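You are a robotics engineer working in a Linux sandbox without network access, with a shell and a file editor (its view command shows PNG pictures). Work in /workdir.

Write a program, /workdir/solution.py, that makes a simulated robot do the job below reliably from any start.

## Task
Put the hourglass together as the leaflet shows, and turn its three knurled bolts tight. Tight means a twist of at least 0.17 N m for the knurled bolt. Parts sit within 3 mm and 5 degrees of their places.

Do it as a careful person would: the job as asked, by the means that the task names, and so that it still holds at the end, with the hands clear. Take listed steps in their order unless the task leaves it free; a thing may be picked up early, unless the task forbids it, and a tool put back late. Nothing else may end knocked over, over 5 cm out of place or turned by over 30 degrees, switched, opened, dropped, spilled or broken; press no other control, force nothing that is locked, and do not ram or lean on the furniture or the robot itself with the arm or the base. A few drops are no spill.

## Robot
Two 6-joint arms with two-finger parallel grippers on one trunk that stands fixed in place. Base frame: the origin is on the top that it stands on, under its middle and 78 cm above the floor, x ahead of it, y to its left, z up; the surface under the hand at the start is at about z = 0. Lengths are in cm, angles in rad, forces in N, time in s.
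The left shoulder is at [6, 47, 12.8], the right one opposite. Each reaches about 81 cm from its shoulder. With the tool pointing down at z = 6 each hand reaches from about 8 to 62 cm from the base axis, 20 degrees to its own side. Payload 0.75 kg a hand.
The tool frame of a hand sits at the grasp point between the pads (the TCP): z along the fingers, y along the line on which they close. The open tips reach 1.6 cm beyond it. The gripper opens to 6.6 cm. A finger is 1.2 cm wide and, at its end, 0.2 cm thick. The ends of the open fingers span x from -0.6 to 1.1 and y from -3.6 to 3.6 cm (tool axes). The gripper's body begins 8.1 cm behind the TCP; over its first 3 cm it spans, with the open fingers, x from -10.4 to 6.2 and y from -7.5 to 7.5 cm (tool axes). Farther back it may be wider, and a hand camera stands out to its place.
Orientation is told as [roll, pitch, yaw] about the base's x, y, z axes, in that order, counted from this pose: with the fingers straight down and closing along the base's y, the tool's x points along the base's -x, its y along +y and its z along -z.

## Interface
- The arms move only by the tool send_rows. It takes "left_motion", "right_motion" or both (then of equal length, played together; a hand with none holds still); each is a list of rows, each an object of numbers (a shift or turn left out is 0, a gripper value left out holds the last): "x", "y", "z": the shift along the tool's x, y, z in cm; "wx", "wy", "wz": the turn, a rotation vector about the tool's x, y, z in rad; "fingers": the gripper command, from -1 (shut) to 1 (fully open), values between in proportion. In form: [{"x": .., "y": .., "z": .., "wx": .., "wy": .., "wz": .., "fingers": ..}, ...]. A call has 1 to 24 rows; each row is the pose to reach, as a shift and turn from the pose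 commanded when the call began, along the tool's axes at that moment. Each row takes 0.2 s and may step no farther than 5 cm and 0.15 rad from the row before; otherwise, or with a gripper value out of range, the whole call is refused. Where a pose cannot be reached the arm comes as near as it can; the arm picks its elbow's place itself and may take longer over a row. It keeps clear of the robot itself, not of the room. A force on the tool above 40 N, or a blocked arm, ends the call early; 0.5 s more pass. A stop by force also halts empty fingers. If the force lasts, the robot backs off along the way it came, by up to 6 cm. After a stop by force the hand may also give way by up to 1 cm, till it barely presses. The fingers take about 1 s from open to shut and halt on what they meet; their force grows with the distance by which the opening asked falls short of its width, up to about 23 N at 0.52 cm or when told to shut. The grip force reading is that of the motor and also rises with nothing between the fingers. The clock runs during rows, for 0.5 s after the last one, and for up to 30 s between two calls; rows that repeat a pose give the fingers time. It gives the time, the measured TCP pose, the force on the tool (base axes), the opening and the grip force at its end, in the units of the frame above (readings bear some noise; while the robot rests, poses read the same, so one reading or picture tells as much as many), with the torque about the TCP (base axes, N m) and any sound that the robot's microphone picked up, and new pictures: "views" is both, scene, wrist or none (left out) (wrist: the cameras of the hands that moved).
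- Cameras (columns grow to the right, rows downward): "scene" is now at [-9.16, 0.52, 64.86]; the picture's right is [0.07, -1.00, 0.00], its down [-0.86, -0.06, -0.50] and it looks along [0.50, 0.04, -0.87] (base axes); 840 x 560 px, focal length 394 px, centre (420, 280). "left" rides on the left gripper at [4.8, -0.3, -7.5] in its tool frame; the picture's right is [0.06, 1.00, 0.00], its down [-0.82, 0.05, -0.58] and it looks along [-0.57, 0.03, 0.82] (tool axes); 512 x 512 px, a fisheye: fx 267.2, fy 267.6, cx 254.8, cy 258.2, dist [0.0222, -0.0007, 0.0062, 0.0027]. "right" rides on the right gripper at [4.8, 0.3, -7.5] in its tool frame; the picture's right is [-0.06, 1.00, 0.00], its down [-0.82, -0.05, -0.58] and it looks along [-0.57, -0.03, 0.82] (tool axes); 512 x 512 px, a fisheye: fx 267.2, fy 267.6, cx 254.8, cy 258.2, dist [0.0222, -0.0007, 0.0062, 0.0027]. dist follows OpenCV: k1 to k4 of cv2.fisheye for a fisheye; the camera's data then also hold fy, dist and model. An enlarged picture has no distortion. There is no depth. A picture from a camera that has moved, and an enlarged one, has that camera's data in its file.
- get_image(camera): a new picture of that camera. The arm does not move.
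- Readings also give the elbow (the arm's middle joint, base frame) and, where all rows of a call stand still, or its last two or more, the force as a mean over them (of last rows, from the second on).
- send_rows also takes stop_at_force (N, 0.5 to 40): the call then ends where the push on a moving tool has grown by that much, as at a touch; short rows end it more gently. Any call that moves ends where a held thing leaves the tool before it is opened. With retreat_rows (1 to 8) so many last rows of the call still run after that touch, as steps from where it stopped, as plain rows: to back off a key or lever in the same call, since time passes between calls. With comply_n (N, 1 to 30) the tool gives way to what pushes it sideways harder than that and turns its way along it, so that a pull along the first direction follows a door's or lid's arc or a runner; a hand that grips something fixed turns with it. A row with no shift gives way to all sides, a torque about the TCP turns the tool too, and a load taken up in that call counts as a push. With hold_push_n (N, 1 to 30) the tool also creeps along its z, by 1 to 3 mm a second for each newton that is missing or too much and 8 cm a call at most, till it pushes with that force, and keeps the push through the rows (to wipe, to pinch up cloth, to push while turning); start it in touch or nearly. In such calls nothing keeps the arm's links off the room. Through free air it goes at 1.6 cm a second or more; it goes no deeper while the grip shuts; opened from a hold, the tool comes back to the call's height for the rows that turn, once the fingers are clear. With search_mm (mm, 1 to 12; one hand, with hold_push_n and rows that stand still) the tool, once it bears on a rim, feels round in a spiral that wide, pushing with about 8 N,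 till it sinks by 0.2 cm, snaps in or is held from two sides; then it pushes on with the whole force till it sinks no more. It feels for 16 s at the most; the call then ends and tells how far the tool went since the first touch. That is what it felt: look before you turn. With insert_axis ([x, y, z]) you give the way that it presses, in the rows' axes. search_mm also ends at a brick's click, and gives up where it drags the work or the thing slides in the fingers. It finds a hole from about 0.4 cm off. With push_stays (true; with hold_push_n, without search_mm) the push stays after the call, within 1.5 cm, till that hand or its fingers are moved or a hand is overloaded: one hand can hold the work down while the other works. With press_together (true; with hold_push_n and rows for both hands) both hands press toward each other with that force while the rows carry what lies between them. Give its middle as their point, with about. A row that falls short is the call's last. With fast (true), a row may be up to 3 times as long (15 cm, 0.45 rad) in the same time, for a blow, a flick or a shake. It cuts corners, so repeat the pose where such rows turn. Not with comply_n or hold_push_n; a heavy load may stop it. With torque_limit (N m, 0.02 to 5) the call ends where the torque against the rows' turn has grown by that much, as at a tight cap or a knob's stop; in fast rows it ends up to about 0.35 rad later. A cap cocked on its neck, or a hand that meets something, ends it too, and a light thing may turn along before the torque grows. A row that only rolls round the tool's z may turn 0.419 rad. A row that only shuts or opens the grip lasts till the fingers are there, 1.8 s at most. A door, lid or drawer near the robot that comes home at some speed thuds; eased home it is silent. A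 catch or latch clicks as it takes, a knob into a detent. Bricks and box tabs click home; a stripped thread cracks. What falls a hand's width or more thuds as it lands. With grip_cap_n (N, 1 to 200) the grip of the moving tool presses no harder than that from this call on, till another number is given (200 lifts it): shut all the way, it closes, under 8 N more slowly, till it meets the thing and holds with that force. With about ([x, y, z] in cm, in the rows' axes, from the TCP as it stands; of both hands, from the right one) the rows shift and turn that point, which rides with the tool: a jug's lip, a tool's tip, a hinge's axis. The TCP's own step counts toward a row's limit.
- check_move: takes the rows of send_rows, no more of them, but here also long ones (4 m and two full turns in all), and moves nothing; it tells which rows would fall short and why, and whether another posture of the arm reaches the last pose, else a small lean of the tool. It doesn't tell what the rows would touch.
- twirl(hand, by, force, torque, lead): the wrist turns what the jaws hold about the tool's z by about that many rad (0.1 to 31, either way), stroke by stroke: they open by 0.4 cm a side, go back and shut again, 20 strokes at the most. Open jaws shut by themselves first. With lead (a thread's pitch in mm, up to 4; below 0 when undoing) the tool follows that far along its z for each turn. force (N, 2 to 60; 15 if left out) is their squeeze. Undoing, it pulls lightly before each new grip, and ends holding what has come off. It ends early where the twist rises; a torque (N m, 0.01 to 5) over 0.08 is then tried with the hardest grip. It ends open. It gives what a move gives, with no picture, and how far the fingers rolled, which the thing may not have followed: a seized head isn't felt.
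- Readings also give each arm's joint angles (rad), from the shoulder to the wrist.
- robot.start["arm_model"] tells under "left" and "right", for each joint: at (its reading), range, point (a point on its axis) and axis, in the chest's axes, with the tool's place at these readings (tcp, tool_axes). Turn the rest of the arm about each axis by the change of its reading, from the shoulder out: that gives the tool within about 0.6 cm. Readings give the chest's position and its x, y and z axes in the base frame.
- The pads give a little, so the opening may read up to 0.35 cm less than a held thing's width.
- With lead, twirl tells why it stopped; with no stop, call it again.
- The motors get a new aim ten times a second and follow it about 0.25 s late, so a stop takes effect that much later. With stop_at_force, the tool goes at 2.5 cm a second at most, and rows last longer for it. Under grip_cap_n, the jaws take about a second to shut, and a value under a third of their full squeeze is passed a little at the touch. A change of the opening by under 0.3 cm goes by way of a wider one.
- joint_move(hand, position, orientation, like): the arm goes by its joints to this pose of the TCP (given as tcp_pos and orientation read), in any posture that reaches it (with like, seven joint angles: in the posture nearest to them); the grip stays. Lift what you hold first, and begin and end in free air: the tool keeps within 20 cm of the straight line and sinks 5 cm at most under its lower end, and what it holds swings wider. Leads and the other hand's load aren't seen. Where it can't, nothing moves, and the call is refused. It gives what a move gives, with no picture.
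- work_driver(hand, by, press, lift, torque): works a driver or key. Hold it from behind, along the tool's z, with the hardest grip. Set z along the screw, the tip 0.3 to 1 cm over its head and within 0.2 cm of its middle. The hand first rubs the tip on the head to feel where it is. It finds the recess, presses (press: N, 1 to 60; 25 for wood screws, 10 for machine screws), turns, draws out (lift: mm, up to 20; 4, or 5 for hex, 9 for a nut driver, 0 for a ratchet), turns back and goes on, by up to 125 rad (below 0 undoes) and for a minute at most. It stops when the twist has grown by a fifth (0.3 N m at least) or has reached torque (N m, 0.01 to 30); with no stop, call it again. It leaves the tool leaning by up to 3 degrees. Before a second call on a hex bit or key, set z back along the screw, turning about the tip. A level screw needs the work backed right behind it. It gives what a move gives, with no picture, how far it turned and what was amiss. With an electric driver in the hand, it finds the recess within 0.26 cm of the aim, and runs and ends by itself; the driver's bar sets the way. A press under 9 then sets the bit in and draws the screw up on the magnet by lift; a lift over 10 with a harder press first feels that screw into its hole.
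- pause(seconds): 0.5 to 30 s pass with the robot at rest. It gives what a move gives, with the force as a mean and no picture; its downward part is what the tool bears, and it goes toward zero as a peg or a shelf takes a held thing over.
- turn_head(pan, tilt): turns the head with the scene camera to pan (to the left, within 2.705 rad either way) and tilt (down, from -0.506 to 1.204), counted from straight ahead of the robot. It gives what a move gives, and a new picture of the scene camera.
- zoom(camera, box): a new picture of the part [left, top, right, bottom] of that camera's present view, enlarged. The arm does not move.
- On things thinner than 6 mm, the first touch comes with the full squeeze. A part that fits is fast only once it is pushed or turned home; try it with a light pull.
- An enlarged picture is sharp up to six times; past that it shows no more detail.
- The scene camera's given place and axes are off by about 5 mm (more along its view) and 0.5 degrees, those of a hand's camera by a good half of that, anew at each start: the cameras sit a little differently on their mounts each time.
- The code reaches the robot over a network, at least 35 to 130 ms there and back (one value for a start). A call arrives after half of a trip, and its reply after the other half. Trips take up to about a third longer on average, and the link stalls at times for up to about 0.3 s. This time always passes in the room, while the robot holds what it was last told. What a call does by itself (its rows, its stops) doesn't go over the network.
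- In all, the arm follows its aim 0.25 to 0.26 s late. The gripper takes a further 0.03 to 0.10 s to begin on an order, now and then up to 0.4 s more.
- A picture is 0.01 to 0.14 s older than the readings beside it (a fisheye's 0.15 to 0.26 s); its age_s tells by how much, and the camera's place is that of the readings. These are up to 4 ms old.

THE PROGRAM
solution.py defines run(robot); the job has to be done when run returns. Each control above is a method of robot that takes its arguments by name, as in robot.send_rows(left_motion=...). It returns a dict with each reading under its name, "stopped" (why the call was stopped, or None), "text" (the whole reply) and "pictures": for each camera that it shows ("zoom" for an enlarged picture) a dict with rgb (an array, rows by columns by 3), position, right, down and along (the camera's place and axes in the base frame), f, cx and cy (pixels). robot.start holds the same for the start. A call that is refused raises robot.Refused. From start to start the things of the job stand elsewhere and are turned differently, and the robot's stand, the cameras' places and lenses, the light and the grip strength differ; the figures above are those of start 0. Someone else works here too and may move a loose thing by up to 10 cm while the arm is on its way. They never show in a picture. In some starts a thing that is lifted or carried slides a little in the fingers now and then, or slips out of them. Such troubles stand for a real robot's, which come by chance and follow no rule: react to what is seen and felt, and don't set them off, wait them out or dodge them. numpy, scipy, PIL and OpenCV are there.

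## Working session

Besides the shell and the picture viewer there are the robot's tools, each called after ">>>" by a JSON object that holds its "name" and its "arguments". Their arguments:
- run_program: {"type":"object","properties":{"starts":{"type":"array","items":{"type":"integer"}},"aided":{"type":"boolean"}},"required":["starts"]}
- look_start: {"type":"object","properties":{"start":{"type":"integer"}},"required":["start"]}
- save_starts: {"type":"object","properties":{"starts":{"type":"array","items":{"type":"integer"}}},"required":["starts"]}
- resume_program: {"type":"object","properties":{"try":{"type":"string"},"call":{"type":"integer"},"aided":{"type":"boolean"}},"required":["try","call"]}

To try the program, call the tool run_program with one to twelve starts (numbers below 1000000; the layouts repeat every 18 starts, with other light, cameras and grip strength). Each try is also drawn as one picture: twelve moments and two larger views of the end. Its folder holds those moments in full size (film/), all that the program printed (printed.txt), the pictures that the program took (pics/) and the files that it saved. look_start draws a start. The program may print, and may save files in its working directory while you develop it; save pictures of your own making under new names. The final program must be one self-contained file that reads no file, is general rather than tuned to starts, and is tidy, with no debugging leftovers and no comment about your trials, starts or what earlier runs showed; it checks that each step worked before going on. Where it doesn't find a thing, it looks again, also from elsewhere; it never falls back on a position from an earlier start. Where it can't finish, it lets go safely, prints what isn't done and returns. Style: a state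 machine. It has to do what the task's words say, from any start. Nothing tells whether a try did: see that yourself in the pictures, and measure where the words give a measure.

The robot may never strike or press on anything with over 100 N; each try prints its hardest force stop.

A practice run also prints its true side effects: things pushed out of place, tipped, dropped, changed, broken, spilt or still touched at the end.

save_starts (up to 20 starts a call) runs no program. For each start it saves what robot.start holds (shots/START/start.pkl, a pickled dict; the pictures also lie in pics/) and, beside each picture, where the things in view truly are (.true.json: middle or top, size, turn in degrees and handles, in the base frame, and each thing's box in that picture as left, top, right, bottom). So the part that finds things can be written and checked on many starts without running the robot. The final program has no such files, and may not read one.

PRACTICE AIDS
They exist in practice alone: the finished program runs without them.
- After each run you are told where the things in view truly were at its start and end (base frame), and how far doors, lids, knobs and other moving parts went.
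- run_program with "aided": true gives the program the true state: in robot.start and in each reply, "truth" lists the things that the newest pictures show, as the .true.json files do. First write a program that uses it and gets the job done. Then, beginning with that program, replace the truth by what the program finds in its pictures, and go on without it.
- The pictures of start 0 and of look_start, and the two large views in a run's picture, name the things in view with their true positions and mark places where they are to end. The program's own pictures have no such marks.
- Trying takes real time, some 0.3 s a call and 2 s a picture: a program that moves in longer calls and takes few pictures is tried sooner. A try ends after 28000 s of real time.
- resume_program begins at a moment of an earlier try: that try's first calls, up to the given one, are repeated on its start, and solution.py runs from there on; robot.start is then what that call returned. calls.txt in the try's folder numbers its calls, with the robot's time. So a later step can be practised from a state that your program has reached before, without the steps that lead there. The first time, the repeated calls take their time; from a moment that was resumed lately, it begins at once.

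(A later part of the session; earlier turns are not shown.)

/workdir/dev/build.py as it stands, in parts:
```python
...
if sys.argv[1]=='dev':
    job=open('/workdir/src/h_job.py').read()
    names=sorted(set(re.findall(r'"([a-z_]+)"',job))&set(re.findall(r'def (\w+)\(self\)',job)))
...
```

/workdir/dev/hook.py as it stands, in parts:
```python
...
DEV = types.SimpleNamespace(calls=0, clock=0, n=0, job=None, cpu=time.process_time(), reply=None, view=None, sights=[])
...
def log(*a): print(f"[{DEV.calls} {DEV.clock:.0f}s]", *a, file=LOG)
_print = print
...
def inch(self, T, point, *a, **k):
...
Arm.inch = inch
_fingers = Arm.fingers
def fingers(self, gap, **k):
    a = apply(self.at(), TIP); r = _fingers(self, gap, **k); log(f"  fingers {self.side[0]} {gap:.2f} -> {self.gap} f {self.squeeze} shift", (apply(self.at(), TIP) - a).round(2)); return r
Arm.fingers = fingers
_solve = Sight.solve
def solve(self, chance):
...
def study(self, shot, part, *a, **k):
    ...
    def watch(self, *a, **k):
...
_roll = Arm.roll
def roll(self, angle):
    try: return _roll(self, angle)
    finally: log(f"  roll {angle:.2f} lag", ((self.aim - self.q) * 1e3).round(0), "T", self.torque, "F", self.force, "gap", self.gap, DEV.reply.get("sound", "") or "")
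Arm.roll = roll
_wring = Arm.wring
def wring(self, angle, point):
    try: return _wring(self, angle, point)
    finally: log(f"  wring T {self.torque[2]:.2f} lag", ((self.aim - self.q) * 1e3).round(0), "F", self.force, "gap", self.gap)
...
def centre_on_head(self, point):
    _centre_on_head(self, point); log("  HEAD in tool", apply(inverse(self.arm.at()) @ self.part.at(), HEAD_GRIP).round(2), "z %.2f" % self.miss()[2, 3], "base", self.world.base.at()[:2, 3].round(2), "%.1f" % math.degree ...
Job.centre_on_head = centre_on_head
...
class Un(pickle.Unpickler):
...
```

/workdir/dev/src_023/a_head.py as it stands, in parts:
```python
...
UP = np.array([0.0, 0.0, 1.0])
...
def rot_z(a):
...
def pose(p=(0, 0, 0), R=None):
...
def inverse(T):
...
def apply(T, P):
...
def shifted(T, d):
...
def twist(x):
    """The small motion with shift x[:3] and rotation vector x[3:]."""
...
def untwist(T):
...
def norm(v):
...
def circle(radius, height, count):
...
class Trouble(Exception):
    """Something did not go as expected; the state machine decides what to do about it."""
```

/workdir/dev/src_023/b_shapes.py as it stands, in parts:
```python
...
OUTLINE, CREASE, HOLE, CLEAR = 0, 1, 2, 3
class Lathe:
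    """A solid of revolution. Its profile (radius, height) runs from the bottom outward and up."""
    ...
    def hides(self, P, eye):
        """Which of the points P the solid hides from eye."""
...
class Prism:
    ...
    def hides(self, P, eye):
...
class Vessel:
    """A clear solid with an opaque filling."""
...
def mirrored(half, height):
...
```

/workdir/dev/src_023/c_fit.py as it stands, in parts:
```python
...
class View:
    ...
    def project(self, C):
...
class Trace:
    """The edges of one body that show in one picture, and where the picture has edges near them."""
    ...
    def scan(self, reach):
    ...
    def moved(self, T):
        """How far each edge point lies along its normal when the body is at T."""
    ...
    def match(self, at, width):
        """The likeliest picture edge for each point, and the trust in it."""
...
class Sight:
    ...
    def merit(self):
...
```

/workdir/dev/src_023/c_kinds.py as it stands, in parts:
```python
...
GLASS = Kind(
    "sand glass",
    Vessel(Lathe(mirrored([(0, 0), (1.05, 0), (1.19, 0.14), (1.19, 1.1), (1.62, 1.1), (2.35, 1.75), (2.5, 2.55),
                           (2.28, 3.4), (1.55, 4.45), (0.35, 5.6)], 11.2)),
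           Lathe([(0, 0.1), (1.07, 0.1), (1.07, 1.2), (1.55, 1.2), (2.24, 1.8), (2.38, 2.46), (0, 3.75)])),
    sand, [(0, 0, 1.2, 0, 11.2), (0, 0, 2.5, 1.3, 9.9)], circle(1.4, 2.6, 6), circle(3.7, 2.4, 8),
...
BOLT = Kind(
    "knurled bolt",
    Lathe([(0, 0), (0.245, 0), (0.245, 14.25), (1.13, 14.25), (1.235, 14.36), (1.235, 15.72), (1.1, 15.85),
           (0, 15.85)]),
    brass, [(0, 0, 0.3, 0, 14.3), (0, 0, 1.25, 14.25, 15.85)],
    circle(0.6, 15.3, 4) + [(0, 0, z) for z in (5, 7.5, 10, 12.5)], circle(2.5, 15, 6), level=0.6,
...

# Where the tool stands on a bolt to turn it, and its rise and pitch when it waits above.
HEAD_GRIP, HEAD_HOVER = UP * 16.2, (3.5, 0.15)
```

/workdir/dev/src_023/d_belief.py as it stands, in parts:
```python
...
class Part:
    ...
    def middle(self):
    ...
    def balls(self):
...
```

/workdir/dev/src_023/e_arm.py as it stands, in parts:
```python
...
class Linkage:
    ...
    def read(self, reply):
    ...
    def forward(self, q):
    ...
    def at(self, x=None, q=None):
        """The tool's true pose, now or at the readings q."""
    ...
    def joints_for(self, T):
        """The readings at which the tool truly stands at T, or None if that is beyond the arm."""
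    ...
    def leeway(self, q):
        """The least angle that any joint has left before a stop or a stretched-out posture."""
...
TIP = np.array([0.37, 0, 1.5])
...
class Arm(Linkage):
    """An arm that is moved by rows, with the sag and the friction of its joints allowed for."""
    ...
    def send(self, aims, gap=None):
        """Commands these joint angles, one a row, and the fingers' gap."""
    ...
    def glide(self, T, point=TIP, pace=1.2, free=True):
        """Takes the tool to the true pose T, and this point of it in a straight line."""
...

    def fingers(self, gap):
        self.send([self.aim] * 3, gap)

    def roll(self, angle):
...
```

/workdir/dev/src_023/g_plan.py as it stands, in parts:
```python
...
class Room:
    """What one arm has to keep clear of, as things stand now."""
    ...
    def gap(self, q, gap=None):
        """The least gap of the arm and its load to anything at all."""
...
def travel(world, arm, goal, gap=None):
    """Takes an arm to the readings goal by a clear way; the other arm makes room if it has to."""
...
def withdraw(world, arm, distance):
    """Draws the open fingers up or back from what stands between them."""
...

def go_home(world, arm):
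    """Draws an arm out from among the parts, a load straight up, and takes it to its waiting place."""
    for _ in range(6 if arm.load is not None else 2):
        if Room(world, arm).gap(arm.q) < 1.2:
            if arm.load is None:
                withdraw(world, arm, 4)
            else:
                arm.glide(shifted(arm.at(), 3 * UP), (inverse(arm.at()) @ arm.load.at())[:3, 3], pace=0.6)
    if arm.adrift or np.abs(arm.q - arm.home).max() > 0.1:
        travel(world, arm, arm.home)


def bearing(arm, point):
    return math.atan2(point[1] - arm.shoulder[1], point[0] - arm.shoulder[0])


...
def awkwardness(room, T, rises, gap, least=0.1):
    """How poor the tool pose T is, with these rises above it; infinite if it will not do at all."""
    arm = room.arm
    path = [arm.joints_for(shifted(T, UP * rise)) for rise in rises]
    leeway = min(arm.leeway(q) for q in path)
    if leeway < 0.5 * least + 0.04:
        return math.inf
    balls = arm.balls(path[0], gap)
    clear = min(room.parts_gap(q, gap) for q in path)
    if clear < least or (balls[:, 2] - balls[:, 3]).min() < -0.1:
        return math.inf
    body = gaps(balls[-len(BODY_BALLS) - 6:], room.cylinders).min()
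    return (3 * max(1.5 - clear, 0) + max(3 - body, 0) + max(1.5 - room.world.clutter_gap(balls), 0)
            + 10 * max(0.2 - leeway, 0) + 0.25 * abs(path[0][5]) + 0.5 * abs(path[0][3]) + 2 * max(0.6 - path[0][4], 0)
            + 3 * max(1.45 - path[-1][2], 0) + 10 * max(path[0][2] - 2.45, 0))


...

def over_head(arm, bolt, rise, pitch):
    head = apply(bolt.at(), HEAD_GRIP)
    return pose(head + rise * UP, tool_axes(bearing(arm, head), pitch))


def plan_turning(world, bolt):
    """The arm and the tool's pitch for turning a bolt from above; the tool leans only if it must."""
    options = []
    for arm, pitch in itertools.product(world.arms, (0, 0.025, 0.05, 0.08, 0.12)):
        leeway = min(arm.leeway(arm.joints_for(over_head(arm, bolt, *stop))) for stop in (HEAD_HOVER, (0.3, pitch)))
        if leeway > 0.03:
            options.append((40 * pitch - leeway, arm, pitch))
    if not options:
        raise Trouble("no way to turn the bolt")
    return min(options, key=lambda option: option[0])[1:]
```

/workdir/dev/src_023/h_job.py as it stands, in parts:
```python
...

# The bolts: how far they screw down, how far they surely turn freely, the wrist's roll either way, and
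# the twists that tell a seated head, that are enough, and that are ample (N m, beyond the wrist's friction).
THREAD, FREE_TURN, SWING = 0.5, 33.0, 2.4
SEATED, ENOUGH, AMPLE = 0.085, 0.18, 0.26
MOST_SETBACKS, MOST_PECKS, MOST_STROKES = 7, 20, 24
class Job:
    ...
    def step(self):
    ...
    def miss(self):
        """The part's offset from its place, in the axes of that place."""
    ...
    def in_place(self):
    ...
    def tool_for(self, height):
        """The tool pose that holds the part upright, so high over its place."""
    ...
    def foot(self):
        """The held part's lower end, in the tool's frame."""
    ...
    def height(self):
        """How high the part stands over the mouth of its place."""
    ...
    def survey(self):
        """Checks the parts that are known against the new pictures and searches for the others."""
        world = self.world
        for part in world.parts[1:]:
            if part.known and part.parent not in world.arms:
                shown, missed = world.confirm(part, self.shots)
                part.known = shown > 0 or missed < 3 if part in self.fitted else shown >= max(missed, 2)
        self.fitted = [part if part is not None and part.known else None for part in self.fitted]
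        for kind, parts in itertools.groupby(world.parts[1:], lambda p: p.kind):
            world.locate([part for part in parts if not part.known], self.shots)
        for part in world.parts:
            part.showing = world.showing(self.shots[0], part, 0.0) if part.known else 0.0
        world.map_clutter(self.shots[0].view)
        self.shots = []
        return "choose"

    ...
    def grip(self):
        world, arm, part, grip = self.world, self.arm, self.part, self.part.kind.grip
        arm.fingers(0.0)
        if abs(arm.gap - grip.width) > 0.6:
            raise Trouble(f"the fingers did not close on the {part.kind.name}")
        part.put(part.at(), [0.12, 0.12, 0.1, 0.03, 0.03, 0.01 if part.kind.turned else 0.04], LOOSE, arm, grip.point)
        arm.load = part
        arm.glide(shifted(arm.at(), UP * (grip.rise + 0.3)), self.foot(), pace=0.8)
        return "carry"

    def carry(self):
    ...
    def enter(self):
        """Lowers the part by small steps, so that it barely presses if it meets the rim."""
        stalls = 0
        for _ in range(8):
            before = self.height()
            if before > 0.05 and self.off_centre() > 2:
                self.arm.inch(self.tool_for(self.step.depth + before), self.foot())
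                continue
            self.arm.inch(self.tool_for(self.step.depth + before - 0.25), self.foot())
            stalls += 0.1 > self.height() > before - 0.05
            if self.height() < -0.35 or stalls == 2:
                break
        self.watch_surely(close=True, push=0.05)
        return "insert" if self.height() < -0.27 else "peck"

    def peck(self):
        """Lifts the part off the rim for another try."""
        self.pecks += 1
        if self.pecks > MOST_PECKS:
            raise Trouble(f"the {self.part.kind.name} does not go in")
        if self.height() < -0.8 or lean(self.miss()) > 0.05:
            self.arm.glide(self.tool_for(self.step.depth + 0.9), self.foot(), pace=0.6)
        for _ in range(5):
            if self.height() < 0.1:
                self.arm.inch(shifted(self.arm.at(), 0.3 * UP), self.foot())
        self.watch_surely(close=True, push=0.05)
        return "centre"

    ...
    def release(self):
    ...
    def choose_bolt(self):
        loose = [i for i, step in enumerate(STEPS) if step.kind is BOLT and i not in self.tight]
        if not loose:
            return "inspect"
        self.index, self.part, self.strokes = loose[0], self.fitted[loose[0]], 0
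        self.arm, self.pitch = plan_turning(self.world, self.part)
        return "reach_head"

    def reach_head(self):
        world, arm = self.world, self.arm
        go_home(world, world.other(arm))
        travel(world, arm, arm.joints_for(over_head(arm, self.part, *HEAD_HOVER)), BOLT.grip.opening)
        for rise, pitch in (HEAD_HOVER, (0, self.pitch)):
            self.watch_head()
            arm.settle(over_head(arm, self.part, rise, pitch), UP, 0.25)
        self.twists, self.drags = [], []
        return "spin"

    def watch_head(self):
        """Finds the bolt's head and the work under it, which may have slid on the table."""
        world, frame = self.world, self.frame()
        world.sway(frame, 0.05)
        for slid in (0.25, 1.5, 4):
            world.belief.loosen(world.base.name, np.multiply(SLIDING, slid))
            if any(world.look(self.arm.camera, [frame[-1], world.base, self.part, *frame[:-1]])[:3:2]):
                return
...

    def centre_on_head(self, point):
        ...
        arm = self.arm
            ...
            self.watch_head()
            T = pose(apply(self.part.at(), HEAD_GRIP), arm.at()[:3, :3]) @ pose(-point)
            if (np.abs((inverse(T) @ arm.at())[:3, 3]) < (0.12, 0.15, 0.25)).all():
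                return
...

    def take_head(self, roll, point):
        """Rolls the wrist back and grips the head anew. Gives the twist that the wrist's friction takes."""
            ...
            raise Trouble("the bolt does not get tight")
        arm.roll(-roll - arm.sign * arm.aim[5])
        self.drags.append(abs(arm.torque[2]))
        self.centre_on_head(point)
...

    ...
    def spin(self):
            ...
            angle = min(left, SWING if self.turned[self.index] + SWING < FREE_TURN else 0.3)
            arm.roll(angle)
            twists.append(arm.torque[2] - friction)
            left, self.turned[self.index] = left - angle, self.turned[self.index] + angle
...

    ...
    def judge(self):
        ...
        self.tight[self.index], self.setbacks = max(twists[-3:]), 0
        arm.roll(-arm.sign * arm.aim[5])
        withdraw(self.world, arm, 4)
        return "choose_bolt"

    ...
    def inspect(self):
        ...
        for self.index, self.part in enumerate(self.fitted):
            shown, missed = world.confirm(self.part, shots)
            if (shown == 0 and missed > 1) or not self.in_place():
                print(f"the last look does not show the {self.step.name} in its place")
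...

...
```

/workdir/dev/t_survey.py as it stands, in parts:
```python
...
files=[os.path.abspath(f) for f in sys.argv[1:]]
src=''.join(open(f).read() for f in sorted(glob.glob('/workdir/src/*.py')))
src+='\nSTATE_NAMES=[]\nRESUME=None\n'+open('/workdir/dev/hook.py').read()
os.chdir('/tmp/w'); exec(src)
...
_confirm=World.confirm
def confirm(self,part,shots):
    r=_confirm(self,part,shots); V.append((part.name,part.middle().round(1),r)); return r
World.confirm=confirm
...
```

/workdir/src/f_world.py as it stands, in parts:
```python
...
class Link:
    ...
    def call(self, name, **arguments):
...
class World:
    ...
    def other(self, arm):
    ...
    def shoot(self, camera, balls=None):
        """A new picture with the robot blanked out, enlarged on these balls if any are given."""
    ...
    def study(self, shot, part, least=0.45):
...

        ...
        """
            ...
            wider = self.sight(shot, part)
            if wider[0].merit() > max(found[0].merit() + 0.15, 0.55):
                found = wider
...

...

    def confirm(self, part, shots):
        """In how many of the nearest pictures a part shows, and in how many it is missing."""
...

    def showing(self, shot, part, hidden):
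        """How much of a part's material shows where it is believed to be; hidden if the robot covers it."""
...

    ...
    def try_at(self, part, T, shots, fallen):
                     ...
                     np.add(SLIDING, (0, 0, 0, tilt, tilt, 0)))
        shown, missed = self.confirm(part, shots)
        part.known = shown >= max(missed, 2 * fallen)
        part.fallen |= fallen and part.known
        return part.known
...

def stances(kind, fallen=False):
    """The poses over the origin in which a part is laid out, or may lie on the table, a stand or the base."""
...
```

View /tmp/a.png

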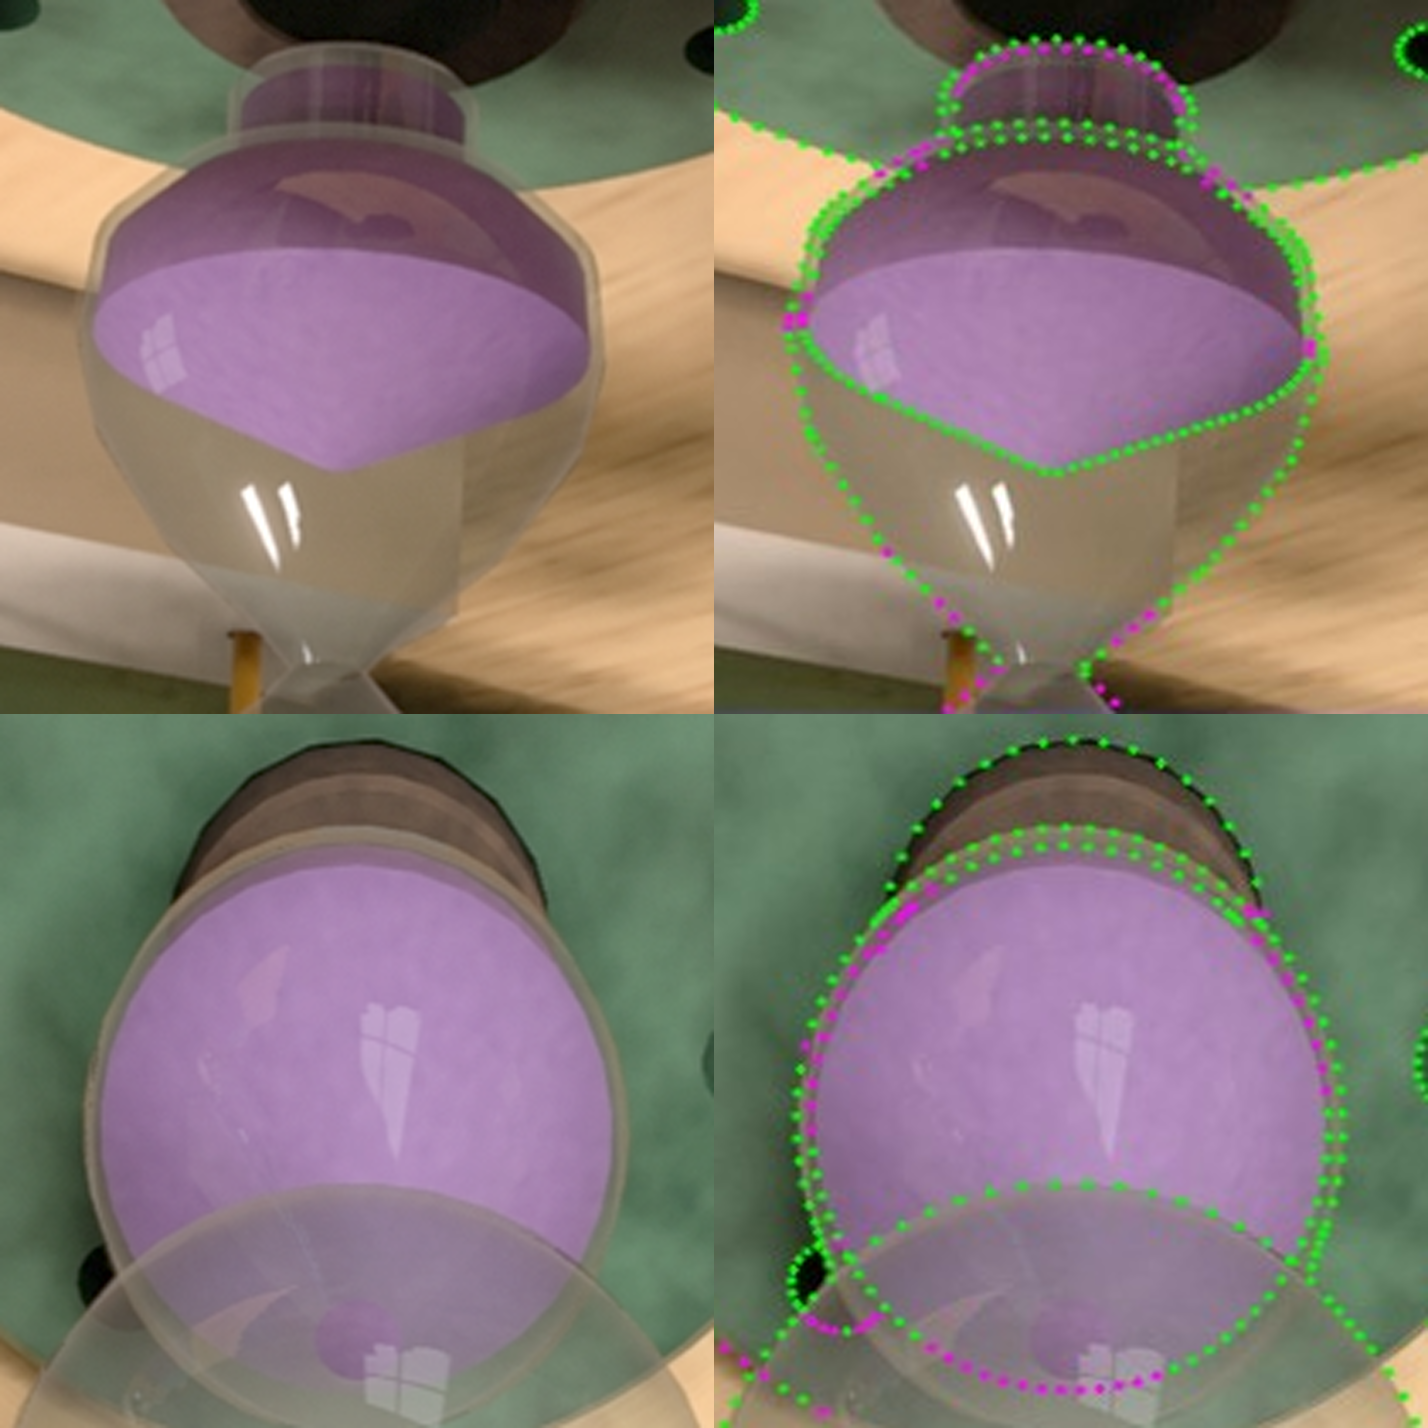

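```bash
cd /workdir; nproc; free -g | head -2; python3 - <<'E'
import re
def sub(f,a,b,n=1):
    s=open(f).read(); assert s.count(a)>=1,(f,a); assert n!=1 or s.count(a)==1,(f,a,s.count(a)); open(f,'w').write(s.replace(a,b))
# 1 fingers
sub('src/e_arm.py','''    def fingers(self, gap):
        self.send([self.aim] * 3, gap)
''','''    def open(self, gap):
        for _ in range(4):
            self.send([self.aim] * 3, gap)
            if self.gap > gap - 0.25:
                return
        raise Trouble(f"the {self.side} fingers do not open")

    def shut(self, kind):
        for _ in range(3):
            self.send([self.aim] * 3, 0.0)
            if self.gap < kind.grip.width + 0.05:
                break
        if abs(self.gap - kind.grip.width) > 0.5:
            raise Trouble(f"the fingers did not close on the {kind.name}")
''')
sub('src/e_arm.py','''    def roll(self, angle):
        """Turns the tool about its own axis, clockwise as seen from behind."""
        count = 1 + int(abs(angle) / 0.41)
        rows = [{"wz": float(angle * min((k + 1) / count, 1))} for k in range(count + 2)]
        reply = self.link.call("send_rows", **{self.side + "_motion": rows})
        self.aim = self.aim + np.eye(6)[5] * self.sign * angle
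''','''    def roll(self, angle, lead=0.0):
        """Turns the tool about its own axis, clockwise as seen from behind, and advances it by lead per rad."""
        count = 1 + int(abs(angle) / 0.41)
        rows = [{"wz": float(a), "z": float(a * lead)} for a in angle * np.minimum(np.arange(1, count + 3) / count, 1)]
        reply = self.link.call("send_rows", **{self.side + "_motion": rows})
        self.aim = self.solve(self.forward(self.aim) @ pose(UP * angle * lead, rot_z(angle)))
''')
J='src/h_job.py'
sub(J,'''        arm.fingers(0.0)
        if abs(arm.gap - grip.width) > 0.6:
            raise Trouble(f"the fingers did not close on the {part.kind.name}")
''','''        arm.shut(part.kind)
''')
sub(J,'''        arm.fingers(0.0)
        if abs(arm.gap - BOLT.grip.width) > 0.3:
            raise Trouble("the fingers did not close on the bolt's head")
''','''        arm.shut(BOLT)
''')
sub(J,'arm.fingers(','arm.open(',0)
sub(J,'arm.open(max(arm.gap, 4.8))','arm.open(float(np.clip(arm.gap, 4.8, 6.6)))')
sub('dev/hook.py','''_fingers = Arm.fingers
def fingers(self, gap, **k):
    a = apply(self.at(), TIP); r = _fingers(self, gap, **k); log(f"  fingers {self.side[0]} {gap:.2f} -> {self.gap} f {self.squeeze} shift", (apply(self.at(), TIP) - a).round(2)); return r
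Arm.fingers = fingers
''','''def _wrap_fingers(name):
    f = getattr(Arm, name)
    def g(self, what):
        a = apply(self.at(), TIP)
        try: return f(self, what)
        finally: log(f"  {name} {self.side[0]} -> {self.gap} f {self.squeeze} shift", (apply(self.at(), TIP) - a).round(2))
    setattr(Arm, name, g)
_wrap_fingers("open"); _wrap_fingers("shut")
''')
sub('dev/hook.py','''def roll(self, angle):
    try: return _roll(self, angle)''','''def roll(self, angle, *a):
    try: return _roll(self, angle, *a)''')
sub('dev/hook.py','''apply(inverse(self.arm.at()) @ self.part.at(), HEAD_GRIP).round(2), "z %.2f" % self.miss()[2, 3]''','''apply(inverse(self.arm.at()), self.head()).round(2), "z %.2f" % self.miss()[2, 3]''')
# 2 tightening height
sub('src/c_kinds.py','''# Where the tool stands on a bolt to turn it, and its rise and pitch when it waits above.
HEAD_GRIP, HEAD_HOVER = UP * 16.2, (3.5, 0.15)
''','''# How high over a pillar's foot the tool stands to turn a bolt, and its rise and pitch when it waits above.
HEAD_GRIP, HEAD_HOVER = 15.9, (3.8, 0.15)
''')
sub('src/g_plan.py','''def over_head(arm, bolt, rise, pitch):
    head = apply(bolt.at(), HEAD_GRIP)
    return''','''def over_head(arm, head, rise, pitch):
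    return''')
sub('src/g_plan.py','def plan_turning(world, bolt):','def plan_turning(world, head):')
sub('src/g_plan.py','over_head(arm, bolt, *stop))) for stop in (HEAD_HOVER, (0.3, pitch)))','over_head(arm, head, *stop))) for stop in (HEAD_HOVER, (0.4, pitch)))')
sub(J,'plan_turning(self.world, self.part)','plan_turning(self.world, self.head())')
sub(J,'over_head(arm, self.part,','over_head(arm, self.head(),',0)
sub(J,'''    def watch_head(self):''','''    def head(self):
        """The point of the bolt's axis at which the tool turns it, with the fingertips just clear of the plate."""
        return apply(self.part.at(), UP * (HEAD_GRIP - self.miss()[2, 3]))

    def watch_head(self):''')
sub(J,'pose(apply(self.part.at(), HEAD_GRIP), arm.at()[:3, :3])','pose(self.head(), arm.at()[:3, :3])')
sub(J,'(0.12, 0.15, 0.25)','(0.12, 0.15, 0.22)')
sub(J,'''        arm.roll(-roll - arm.sign * arm.aim[5])
''','''        self.roll_back(roll)
''')
sub(J,'''        arm.roll(-arm.sign * arm.aim[5])
''','''        self.roll_back(0.0)
''')
sub(J,'''    def take_head(self, roll, point):''','''    def roll_back(self, roll):
        """Turns the open fingers back to this roll, after raising them if they have sunk close to the plate."""
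        arm = self.arm
        for _ in range(3):
            if arm.at()[2, 3] < self.head()[2] - 0.25:
                arm.inch(shifted(arm.at(), 0.25 * UP), UP)
        arm.roll(-roll - arm.sign * arm.aim[5])

    def take_head(self, roll, point):''')
sub(J,'            arm.roll(angle)\n','            arm.roll(angle, LEAD)\n')
sub(J,'''# The bolts: how far they screw down, how far they surely turn freely, the wrist's roll either way, and
# the twists that tell a seated head, that are enough, and that are ample (N m, beyond the wrist's friction).
THREAD, FREE_TURN, SWING = 0.5, 33.0, 2.4
''','''# The bolts: how far they screw down, how far the hand follows for each rad, how far they surely turn freely,
# the wrist's roll either way, and the twists that tell a seated head, that are enough, and that are ample
# (N m, beyond the wrist's friction).
THREAD, LEAD, FREE_TURN, SWING = 0.5, 0.018, 33.0, 2.4
''')
# 3 insertion
sub('src/f_world.py','max(found[0].merit() + 0.15, 0.55)','max(found[0].merit() + 0.15, 0.45)')
sub('src/g_plan.py','if leeway < 0.5 * least + 0.04:','if leeway < max(0.5 * least + 0.04, 0.02):')
E
grep -n "def insert" -A14 src/h_job.py
```

```text
2
               total        used        free      shared  buff/cache   available
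Mem:               3           0           3           0           0           3
298:    def insert(self):
299-        arm, depth = self.arm, self.step.depth
300-        for height in np.linspace(depth - 1.5, 0, 5) if depth > 3 else (0,):
301-            arm.glide(self.tool_for(height), self.foot(), pace=0.5, free=height > 0)
302-            for _ in range(3):
303-                if self.miss()[2, 3] > height + (0.4 if height else 0.05):
304-                    arm.inch(shifted(arm.at(), -0.2 * UP), self.foot())
305-            if self.miss()[2, 3] > height + 0.6:
306-                break
307-        self.watch(push=0.2 if depth > 3 else 0.05)
308-        return "release" if self.miss()[2, 3] < (0.6 if depth > 3 else 0.28) else "peck"
309-
310-    def release(self):
311-        world, arm, part = self.world, self.arm, self.part
312-        T, arm.load = part.at(), None
```

```bash
cd /workdir; cat > dev/ed.py <<'E'
def sub(f,a,b,n=1):
    s=open(f).read(); assert s.count(a)>=1,(f,a); assert n!=1 or s.count(a)==1,(f,a,s.count(a)); open(f,'w').write(s.replace(a,b))
def between(f,a,b,new):
    s=open(f).read(); i=s.index(a); j=s.index(b,i+1); open(f,'w').write(s[:i]+new+s[j:])
A,B,C,K,D,E,F,G,J=['/workdir/src/'+n+'.py' for n in 'a_head b_shapes c_fit c_kinds d_belief e_arm f_world g_plan h_job'.split()]
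E
python3 - <<'E'
import sys; sys.path.insert(0,'dev'); from ed import *
between(J,'    def insert(self):','    def release(self):','''    def lower(self, height, within):
        """Takes the part down to this height over its seat, and tells whether it got there."""
        arm, T = self.arm, self.tool_for(height)
        if arm.leeway(arm.joints_for(T)) < 0.015:
            return False
        arm.glide(T, self.foot(), pace=0.5, free=height > 1)
        for _ in range(3):
            if self.miss()[2, 3] > height + within:
                arm.inch(shifted(arm.at(), -0.2 * UP), self.foot())
        return self.miss()[2, 3] < height + 0.6

    def insert(self):
        self.lower(0, 0.05)
        self.watch(push=0.05)
        return "release" if self.miss()[2, 3] < 0.28 else "peck"

    def feed(self):
        """Lets a bolt down its pillar by stages, to a little above its seat."""
        for stages in ((11.6, 8.8, 6.0, 3.2), (0.6,)):
            sunk = all(self.lower(height, 0.4) for height in stages)
            self.watch(push=0.2)
            if not sunk:
                break
        return "release" if self.miss()[2, 3] < 3.5 else "peck"

''')
sub(J,'''        return "insert" if self.height() < -0.27 else "peck"''','''        return "peck" if self.height() > -0.27 else "feed" if self.part.kind is BOLT else "insert"''')
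sub(J,'''self.arm.glide(self.tool_for(self.step.depth + 0.9), self.foot(), pace=0.6)''','''self.arm.glide(self.tool_for(self.step.depth + 0.9), self.foot(), pace=0.6, free=False)''')
sub(J,'''self.foot(), pace=0.8)
        return "carry"''','''self.foot(), pace=0.8)
        draw_out(world, arm, -0.3)
        return "carry"''')
between(G,'def go_home(world, arm):','def bearing(','''def draw_out(world, arm, least):
    """Takes a hand out from among the parts until it has this gap to them; a load goes straight up."""
    for _ in range(6 if arm.load is not None else 2):
        if Room(world, arm).gap(arm.q) > least:
            return
        if arm.load is None:
            withdraw(world, arm, 4)
        else:
            arm.glide(shifted(arm.at(), 3 * UP), (inverse(arm.at()) @ arm.load.at())[:3, 3], pace=0.6, free=False)


def go_home(world, arm):
    draw_out(world, arm, 1.2)
    if arm.adrift or np.abs(arm.q - arm.home).max() > 0.1:
        travel(world, arm, arm.home)


''')
between(F,'    def confirm(self, part, shots):','    def showing(','''    def confirm(self, part, shots, rule):
        """Whether a part passes a rule on how many of the nearest pictures show it and how many miss it."""
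        nearest = sorted(shots, key=lambda shot: norm(shot.camera.at(q=shot.q)[:3, 3] - part.middle()))
        before, verdicts = (self.belief.mean.copy(), self.belief.cov.copy()), []
        for shot in nearest:
            if len(verdicts) - verdicts.count(None) < 5:
                verdicts.append(self.study(shot, part))
        passed = rule(verdicts.count(True), verdicts.count(False))
        if not passed:
            self.belief.mean, self.belief.cov = before
        return passed

''')
sub(F,'''        shown, missed = self.confirm(part, shots)
        part.known = shown >= max(missed, 2 * fallen)
''','''        part.known = self.confirm(part, shots, proven if fallen else likely)
''')
sub(F,'''def stances(kind''','''# Rules on how many pictures show a part and how many miss it, from the strictest down.

def proven(shown, missed):
    return shown >= max(missed, 2)


def likely(shown, missed):
    return shown >= min(missed, 2)


def possible(shown, missed):
    return shown > 0 or missed < 3


def stances(kind''')
sub(J,'''                shown, missed = world.confirm(part, self.shots)
                part.known = shown > 0 or missed < 3 if part in self.fitted else shown >= max(missed, 2)
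''','''                rule = possible if part in self.fitted else proven if part.fallen else likely
                part.known = world.confirm(part, self.shots, rule)
''')
sub(J,'''            shown, missed = world.confirm(self.part, shots)
            if (shown == 0 and missed > 1) or not self.in_place():''','''            if not (world.confirm(self.part, shots, possible) and self.in_place()):''')
sub('dev/t_survey.py','''def confirm(self,part,shots):
    r=_confirm(self,part,shots); V.append((part.name,part.middle().round(1),r)); return r''','''def confirm(self,part,shots,rule):
    def rr(s,m): V.append((part.name,part.middle().round(1),(s,m))); return rule(s,m)
    return _confirm(self,part,shots,rr)''')
E
cat > dev/t_glass.py <<'E'
"""bundle fit of the glass profile on the two zoom pictures before each align checkpoint"""
import sys,glob,os,re,json,pickle
os.makedirs('/tmp/w',exist_ok=True)
src=''.join(open(f).read() for f in sorted(glob.glob('/workdir/src/*.py')))
src+='\nSTATE_NAMES=[]\nRESUME=None\n'+open('/workdir/dev/hook.py').read()
os.chdir('/tmp/w'); exec(src); sys.path.insert(0,'/workdir/dev'); from raw import raw
class R: 
    class Refused(Exception): pass
DEV.robot=R(); data=[]
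for d in sorted(glob.glob('/workdir/runs/02[23]_start*')):
    for f in sorted(glob.glob(d+'/ck/*_align.pkl')+glob.glob(d+'/ck/*_release.pkl')):
        job,n=Un(open(f,'rb')).load()
        if job.index!=1: continue
        w=job.world; pair=[]
        for k,arm in ((n-1,job.arm),(n,w.other(job.arm))):
            p=raw(d,k)[2]; j=json.load(open(p[:-3]+'json')); j['rgb']=cv2.imread(p)[...,::-1].copy()
            class L:
                def call(s,name,**kw): return {'pictures':{'zoom':j}}
            w.link=L(); shot=w.shoot(arm.camera,w.base.balls())
            pair.append((shot.view,inverse(arm.camera.at()),[(p.kind.screen,p.at()) for p in w.parts if p.known and p is not job.part]))
        data.append((f,job.part.at(),pair))
pickle.dump([(f,T,[(v.__getstate__(),b,[(s is not None and i,X) for i,(s,X) in enumerate(bl)]) for v,b,bl in pair]) for f,T,pair in data[:0]],open('/tmp/g.pkl','wb'))
_print(len(data),'pairs')
W=np.array([(0, 0), (1.05, 0), (1.19, 0.14), (1.19, 1.1), (1.62, 1.1), (2.35, 1.75), (2.5, 2.55),(2.28, 3.4), (1.55, 4.45), (0.35, 5.6)])
S=np.array([(0, 0.1), (1.05, 0.25), (1.05, 1.2), (1.55, 1.2), (2.24, 1.8), (2.38, 2.46), (0, 3.75)]); S[0,1]=S[1,1]
x0=np.r_[W.ravel(),S.ravel()]; x=x0.copy(); nW=len(W)
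def shape(x):
    w=x[:2*nW].reshape(-1,2); s=x[2*nW:].reshape(-1,2).copy(); s[0,1]=s[1,1]
    return Vessel(Lathe(mirrored([tuple(p) for p in w],11.2)),Lathe([tuple(p) for p in s])),w,s
sig=np.full(len(x),0.08); sig[[0,1,3,2*nW,2*nW+1,2*nW-1,len(x)-2]]=1e-5; sig[[4,6]]=0.01; sig[[7,9]]=0.02
poses=[T for _,T,_ in data]
for it,width in enumerate((3,2.5,2,1.6,1.3,1.1,1.1,1.1,1.1)):
    GLASS.shape,w,s=shape(x); H=np.diag(1/sig**2); g=(x0-x)/sig**2; keep=[]; sup=[]
    for k,(f,_,pair) in enumerate(data):
        Js=[];rs=[];ws=[]
        for c,(view,back,bl) in enumerate(pair):
            T=back@poses[k]; blk=[(sh,inverse(back@X)) for sh,X in bl]
            def hid(C):
                h=np.zeros(len(C),bool)
                for sh,b in blk: h|=sh.hides(apply(b,C),b[:3,3])
                return h
            t=Trace(view,GLASS,T,hid)
            if t.count<20: continue
            t.scan(2.5*width); tg,tr=t.match(np.zeros(t.count),width); sup.append((c,np.mean((tr>0.4)&(np.abs(tg)<1.3*max(1,.0012*view.focal[0])))))
            Jp=np.array([t.moved(T@twist(d))*1e3 for d in 1e-3*np.eye(6)]).T
            P=t.points; r=np.hypot(P[:,0],P[:,1]); out=np.c_[P[:,:2]/np.maximum(r,1e-6)[:,None],0*r]
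            dn=lambda D:((view.project(apply(T,P+1e-3*D))-t.start)*t.normal).sum(1)*1e3
            dr,dz=dn(out),dn(UP+0*P); Jx=np.zeros((t.count,len(x)))
            for i in range(t.count):
                prof,o=(w,0) if t.sort[i]==CLEAR else (s,2*nW); z,sg=(11.2-P[i,2],-1) if P[i,2]>5.6 else (P[i,2],1)
                a,e=prof[:-1],np.diff(prof,axis=0); u=np.clip((((r[i],z)-a)*e).sum(1)/(e*e).sum(1),0,1); j=np.linalg.norm(a+u[:,None]*e-(r[i],z),axis=1).argmin()
                for jj,ww in ((j,1-u[j]),(j+1,u[j])): Jx[i,o+2*jj]+=ww*dr[i]; Jx[i,o+2*jj+1]+=ww*dz[i]*sg
            sc=max(0.5*width,0.5); Js.append(np.c_[Jp,Jx]); rs.append(tg); ws.append(tr/(1+(tg/sc)**2)/(3*sc)**2)
        Jm,rr,ww=np.vstack(Js),np.concatenate(rs),np.concatenate(ws); A=Jm.T@(Jm*ww[:,None]); b=Jm.T@(ww*rr)
        A[:6,:6]+=np.diag(1/np.array([.3,.3,.3,.05,.05,.001])**2); Ai=np.linalg.inv(A[:6,:6])
        H+=A[6:,6:]-A[6:,:6]@Ai@A[:6,6:]; g+=b[6:]-A[6:,:6]@Ai@b[:6]; keep.append((Ai,A[:6,6:],b[:6]))
    dx=np.linalg.solve(H,g)*(it>0); x+=dx
    for k,(Ai,B,b) in enumerate(keep): poses[k]=poses[k]@twist(Ai@(b-B@dx))
    sup=np.array(sup); _print(it,'support holder %.3f watcher %.3f'%(sup[sup[:,0]==0,1].mean(),sup[sup[:,0]==1,1].mean()))
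_,w,s=shape(x); _print([tuple(p) for p in w.round(2).tolist()]); _print([tuple(p) for p in s.round(2).tolist()])
_print(np.sqrt(np.diag(np.linalg.inv(H))).round(2))
for (f,T,_),P in zip(data,poses): _print(f[-32:],untwist(inverse(T)@P).round(2)[:5])
E
time python3 dev/t_glass.py
```

```text
28 pairs
0 support holder 0.601 watcher 0.704
1 support holder 0.622 watcher 0.729
2 support holder 0.650 watcher 0.804
3 support holder 0.645 watcher 0.835
4 support holder 0.644 watcher 0.845
5 support holder 0.657 watcher 0.857
6 support holder 0.673 watcher 0.863
7 support holder 0.690 watcher 0.868
8 support holder 0.695 watcher 0.871
[(-0.0, -0.0), (1.1, -0.0), (1.2, 0.1), (1.19, 1.1), (1.59, 1.07), (2.43, 1.91), (2.5, 2.61), (2.3, 3.39), (1.61, 4.38), (0.3, 5.6)]
[(0.0, 0.2), (1.07, 0.2), (1.08, 1.2), (1.69, 1.2), (2.25, 1.73), (2.35, 2.5), (-0.0, 3.7)]
[0.   0.   0.01 0.   0.01 0.02 0.01 0.02 0.01 0.01 0.   0.01 0.   0.01 0.01 0.02 0.02 0.03 0.01 0.   0.   0.   0.01 0.01 0.02 0.08 0.02 0.01 0.   0.01 0.   0.01 0.   0.01]
uns/022_start1/ck/0086_align.pkl [-0.02 -0.03 -0.02 -0.    0.  ]
s/022_start1/ck/0102_release.pkl [ 0.02  0.03 -0.02  0.01 -0.  ]
uns/022_start2/ck/0126_align.pkl [-0.   -0.04 -0.06 -0.    0.  ]
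s/022_start2/ck/0148_release.pkl [ 0.06  0.01  0.01 -0.   -0.  ]
uns/022_start3/ck/0156_align.pkl [-0.01  0.02 -0.03  0.   -0.  ]
s/022_start3/ck/0196_release.pkl [ 0.   -0.05  0.   -0.01 -0.  ]
uns/022_start5/ck/0085_align.pkl [ 0.03  0.03  0.01 -0.    0.  ]
s/022_start5/ck/0108_release.pkl [-0.04  0.04 -0.    0.01  0.01]
uns/022_start7/ck/0088_align.pkl [ 0.07 -0.04  0.01  0.   -0.  ]
s/022_start7/ck/0108_release.pkl [ 0.05  0.01  0.02  0.   -0.  ]
uns/023_start1/ck/0123_align.pkl [ 0.01 -0.01  0.    0.01  0.01]
s/023_start1/ck/0184_release.pkl [ 0.05  0.03 -0.05  0.01 -0.01]
ns/023_start10/ck/0093_align.pkl [ 0.02 -0.    0.03 -0.   -0.  ]
/023_start10/ck/0115_release.pkl [ 0.07  0.02  0.04  0.   -0.01]
ns/023_start12/ck/0085_align.pkl [ 0.    0.04 -0.06  0.   -0.  ]
/023_start12/ck/0106_release.pkl [-0.01 -0.06  0.02 -0.01  0.  ]
ns/023_start13/ck/0095_align.pkl [-0.02  0.02  0.03  0.    0.  ]
/023_start13/ck/0125_release.pkl [ 0.01  0.01  0.01 -0.    0.  ]
uns/023_start3/ck/0090_align.pkl [ 0.07 -0.04 -0.01  0.    0.  ]
s/023_start3/ck/0106_release.pkl [-0.01 -0.02 -0.01  0.    0.01]
uns/023_start4/ck/0116_align.pkl [ 0.02 -0.01 -0.02 -0.   -0.  ]
s/023_start4/ck/0139_release.pkl [ 0.01  0.06 -0.03 -0.    0.  ]
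uns/023_start6/ck/0090_align.pkl [-0.   -0.02  0.01 -0.   -0.  ]
s/023_start6/ck/0132_release.pkl [ 0.01  0.03  0.02  0.   -0.  ]
uns/023_start8/ck/0089_align.pkl [ 0.01 -0.    0.02  0.    0.  ]
s/023_start8/ck/0105_release.pkl [0.   0.04 0.01 0.   0.  ]
uns/023_start9/ck/0098_align.pkl [ 0.05 -0.    0.02  0.   -0.  ]
s/023_start9/ck/0114_release.pkl [-0.01 -0.05  0.01 -0.    0.01]
real	1m23.035s
user	1m10.331s
sys	0m4.365s
```

```bash
cd /workdir; python3 - <<'E'
import sys; sys.path.insert(0,'dev'); from ed import *
f='dev/t_glass.py'
between(f,'W=np.array','x0=','''W=np.array([(0, 0), (1.1, 0), (1.2, 0.1), (1.2, 1.1), (1.6, 1.1), (2.42, 1.9), (2.5, 2.6),(2.3, 3.4), (1.6, 4.4), (0.3, 5.6)])
S=np.array([(0, 0.2), (1.07, 0.2), (1.07, 1.2), (1.6, 1.2), (2.25, 1.8), (2.35, 2.5), (0, 3.7)])
''')
sub(f,'(3,2.5,2,1.6,1.3,1.1,1.1,1.1,1.1)','(4,3,3,3,2.5,2.5,2,2,2,1.6,1.6,1.6,1.3,1.3,1.3,1.1,1.1,1.1,1.1)')
sub(f,"for (f,T,_),P in zip(data,poses): _print(f[-32:],untwist(inverse(T)@P).round(2)[:5])",'''ims=[]
for k in (0,3,10,18,19,21):
    view,back,bl=data[k][2][0]; t=Trace(view,GLASS,back@poses[k],lambda C:np.zeros(len(C),bool)); t.scan(4); tg,tr=t.match(np.zeros(t.count),1.5)
    im=(255*(view.rgb/255.)**(1/1.4)).astype(np.uint8)
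    for u,a,b in zip(t.start,tg,tr): cv2.circle(im,tuple(int(c) for c in np.round(u*16)),10,(0,255,0) if b>.4 and abs(a)<1.3 else (255,0,0),-1,cv2.LINE_AA,4)
    ims.append(im[...,::-1])
cv2.imwrite('/tmp/a.png',np.vstack([np.hstack(ims[:3]),np.hstack(ims[3:])]))''')
E
time python3 dev/t_glass.py | tail -8
```

```text
14 support holder 0.854 watcher 0.872
15 support holder 0.854 watcher 0.870
16 support holder 0.855 watcher 0.869
17 support holder 0.853 watcher 0.869
18 support holder 0.853 watcher 0.868
[(-0.0, -0.0), (1.12, -0.0), (1.2, 0.09), (1.2, 1.1), (1.57, 1.06), (2.44, 1.9), (2.5, 2.62), (2.3, 3.39), (1.62, 4.37), (0.29, 5.6)]
[(0.0, 0.2), (1.08, 0.2), (1.08, 1.2), (1.72, 1.2), (2.26, 1.74), (2.35, 2.5), (0.0, 3.7)]
[0.   0.   0.01 0.   0.01 0.02 0.01 0.02 0.01 0.01 0.   0.01 0.   0.01 0.01 0.02 0.02 0.03 0.01 0.   0.   0.   0.01 0.01 0.02 0.08 0.01 0.01 0.   0.01 0.   0.01 0.   0.01]
real	1m28.091s
user	1m22.718s
sys	0m3.919s
```

View /tmp/a.png

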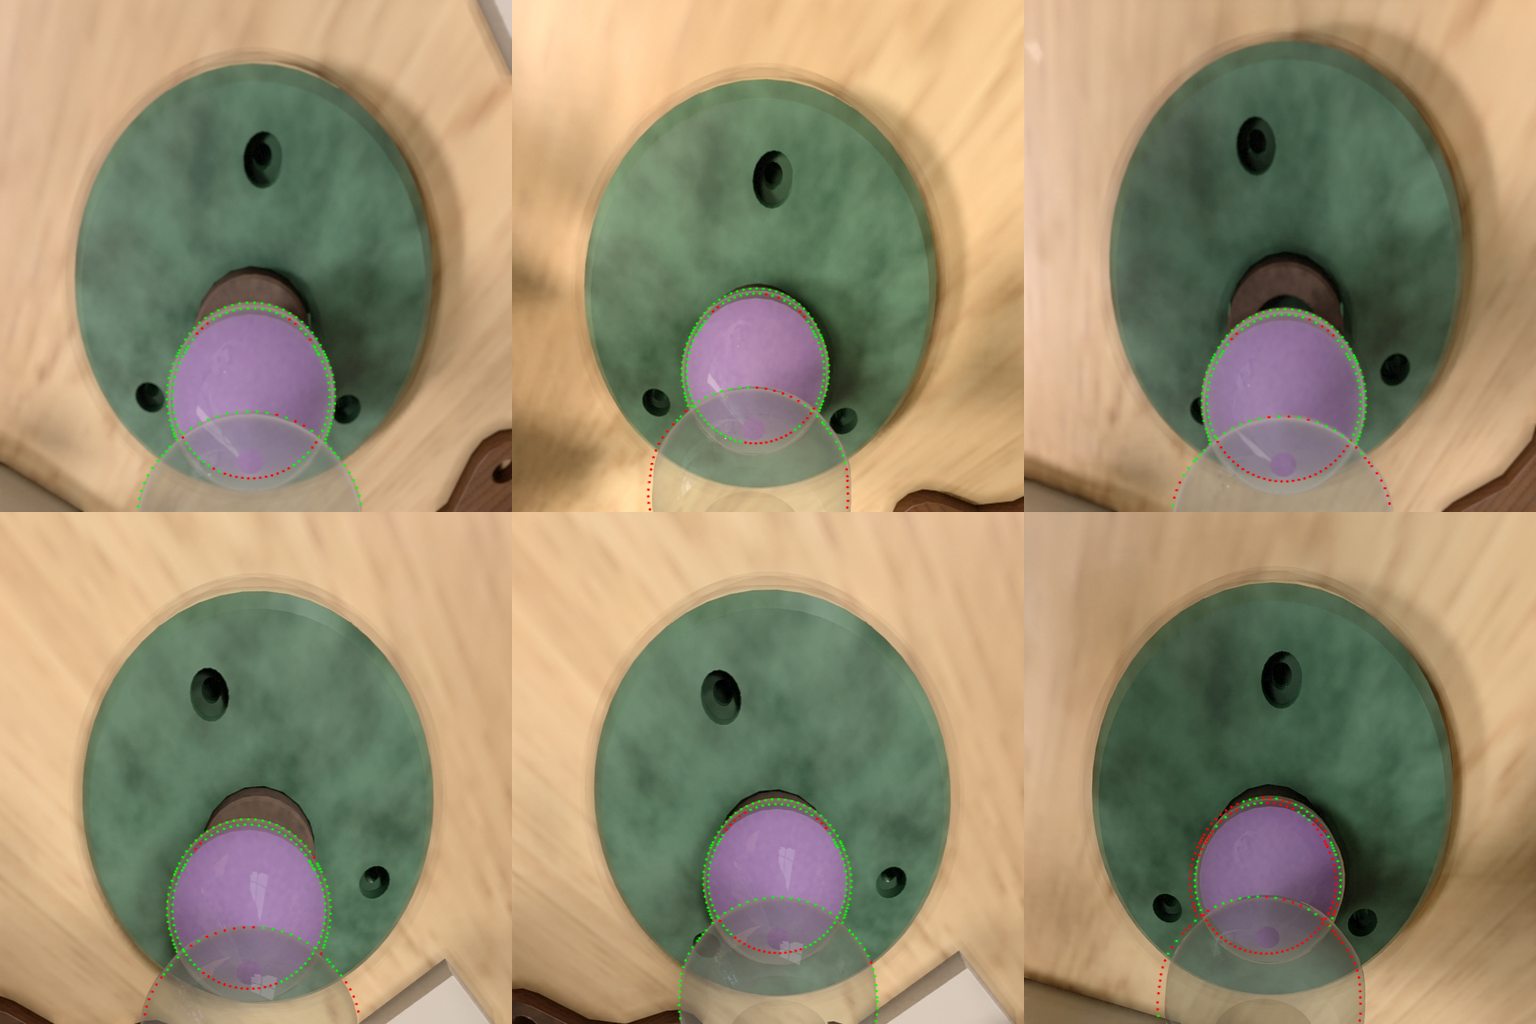

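```bash
cd /workdir; python3 - <<'E'
import sys; sys.path.insert(0,'dev'); from ed import *
between(K,'    Vessel(Lathe(mirrored(','    sand, [','''    Vessel(Lathe(mirrored([(0, 0), (1.12, 0), (1.2, 0.09), (1.2, 1.08), (1.58, 1.08), (2.44, 1.9), (2.5, 2.62),
                           (2.3, 3.39), (1.62, 4.37), (0.29, 5.6)], 11.2)),
           Lathe([(0, 0.2), (1.08, 0.2), (1.08, 1.2), (1.72, 1.2), (2.26, 1.74), (2.35, 2.5), (0, 3.7)])),
''')
E
python3 dev/t_survey.py runs/023_start6/ck/00*_survey.pkl runs/023_start4/ck/00*_survey.pkl; python3 dev/build.py dev
```

```text
rkdir/runs/023_start6/ck/0032_survey.pkl cpu 7.4
   top pl1 [43.3 -7.9  0.6] 5/0; pillar1 [43.4 17.1  8.1] 5/0; pillar2 [31.1 15.3  8.2] 5/0; pillar3 [37.1 16.2  8.2] 5/0; knurle1 [ 38.2 -23.4   8.6] 4/1; knurle2 [ 32.3 -24.9   8.5] 3/2; knurle3 [ 26.6 -26.    8.5] 5/0; sand g1 [13.5 26.   5.6] 5/0; cork r1 [21.2 15.5  0.9] 5/0; cork r2 [35.  29.8  0.8] 5/0 unknown: []
rkdir/runs/023_start4/ck/0029_survey.pkl cpu 7.9
   top pl1 [ 44.5 -11.8   0.6] 5/0; pillar1 [29.1 23.3  8.2] 5/0; pillar2 [38.7 15.9  8.2] 5/0; pillar3 [33.9 19.6  8.2] 5/0; knurle1 [ 26.9 -17.    8.5] 5/0; knurle2 [ 15.1 -19.3   8.6] 4/1; knurle3 [ 21.  -18.2   8.5] 5/0; sand g1 [40.9 35.2  5.7] 5/0; cork r1 [ 7.2 13.   0.9] 5/0; cork r2 [25.3 32.9  0.8] 5/0 unknown: []
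None
```

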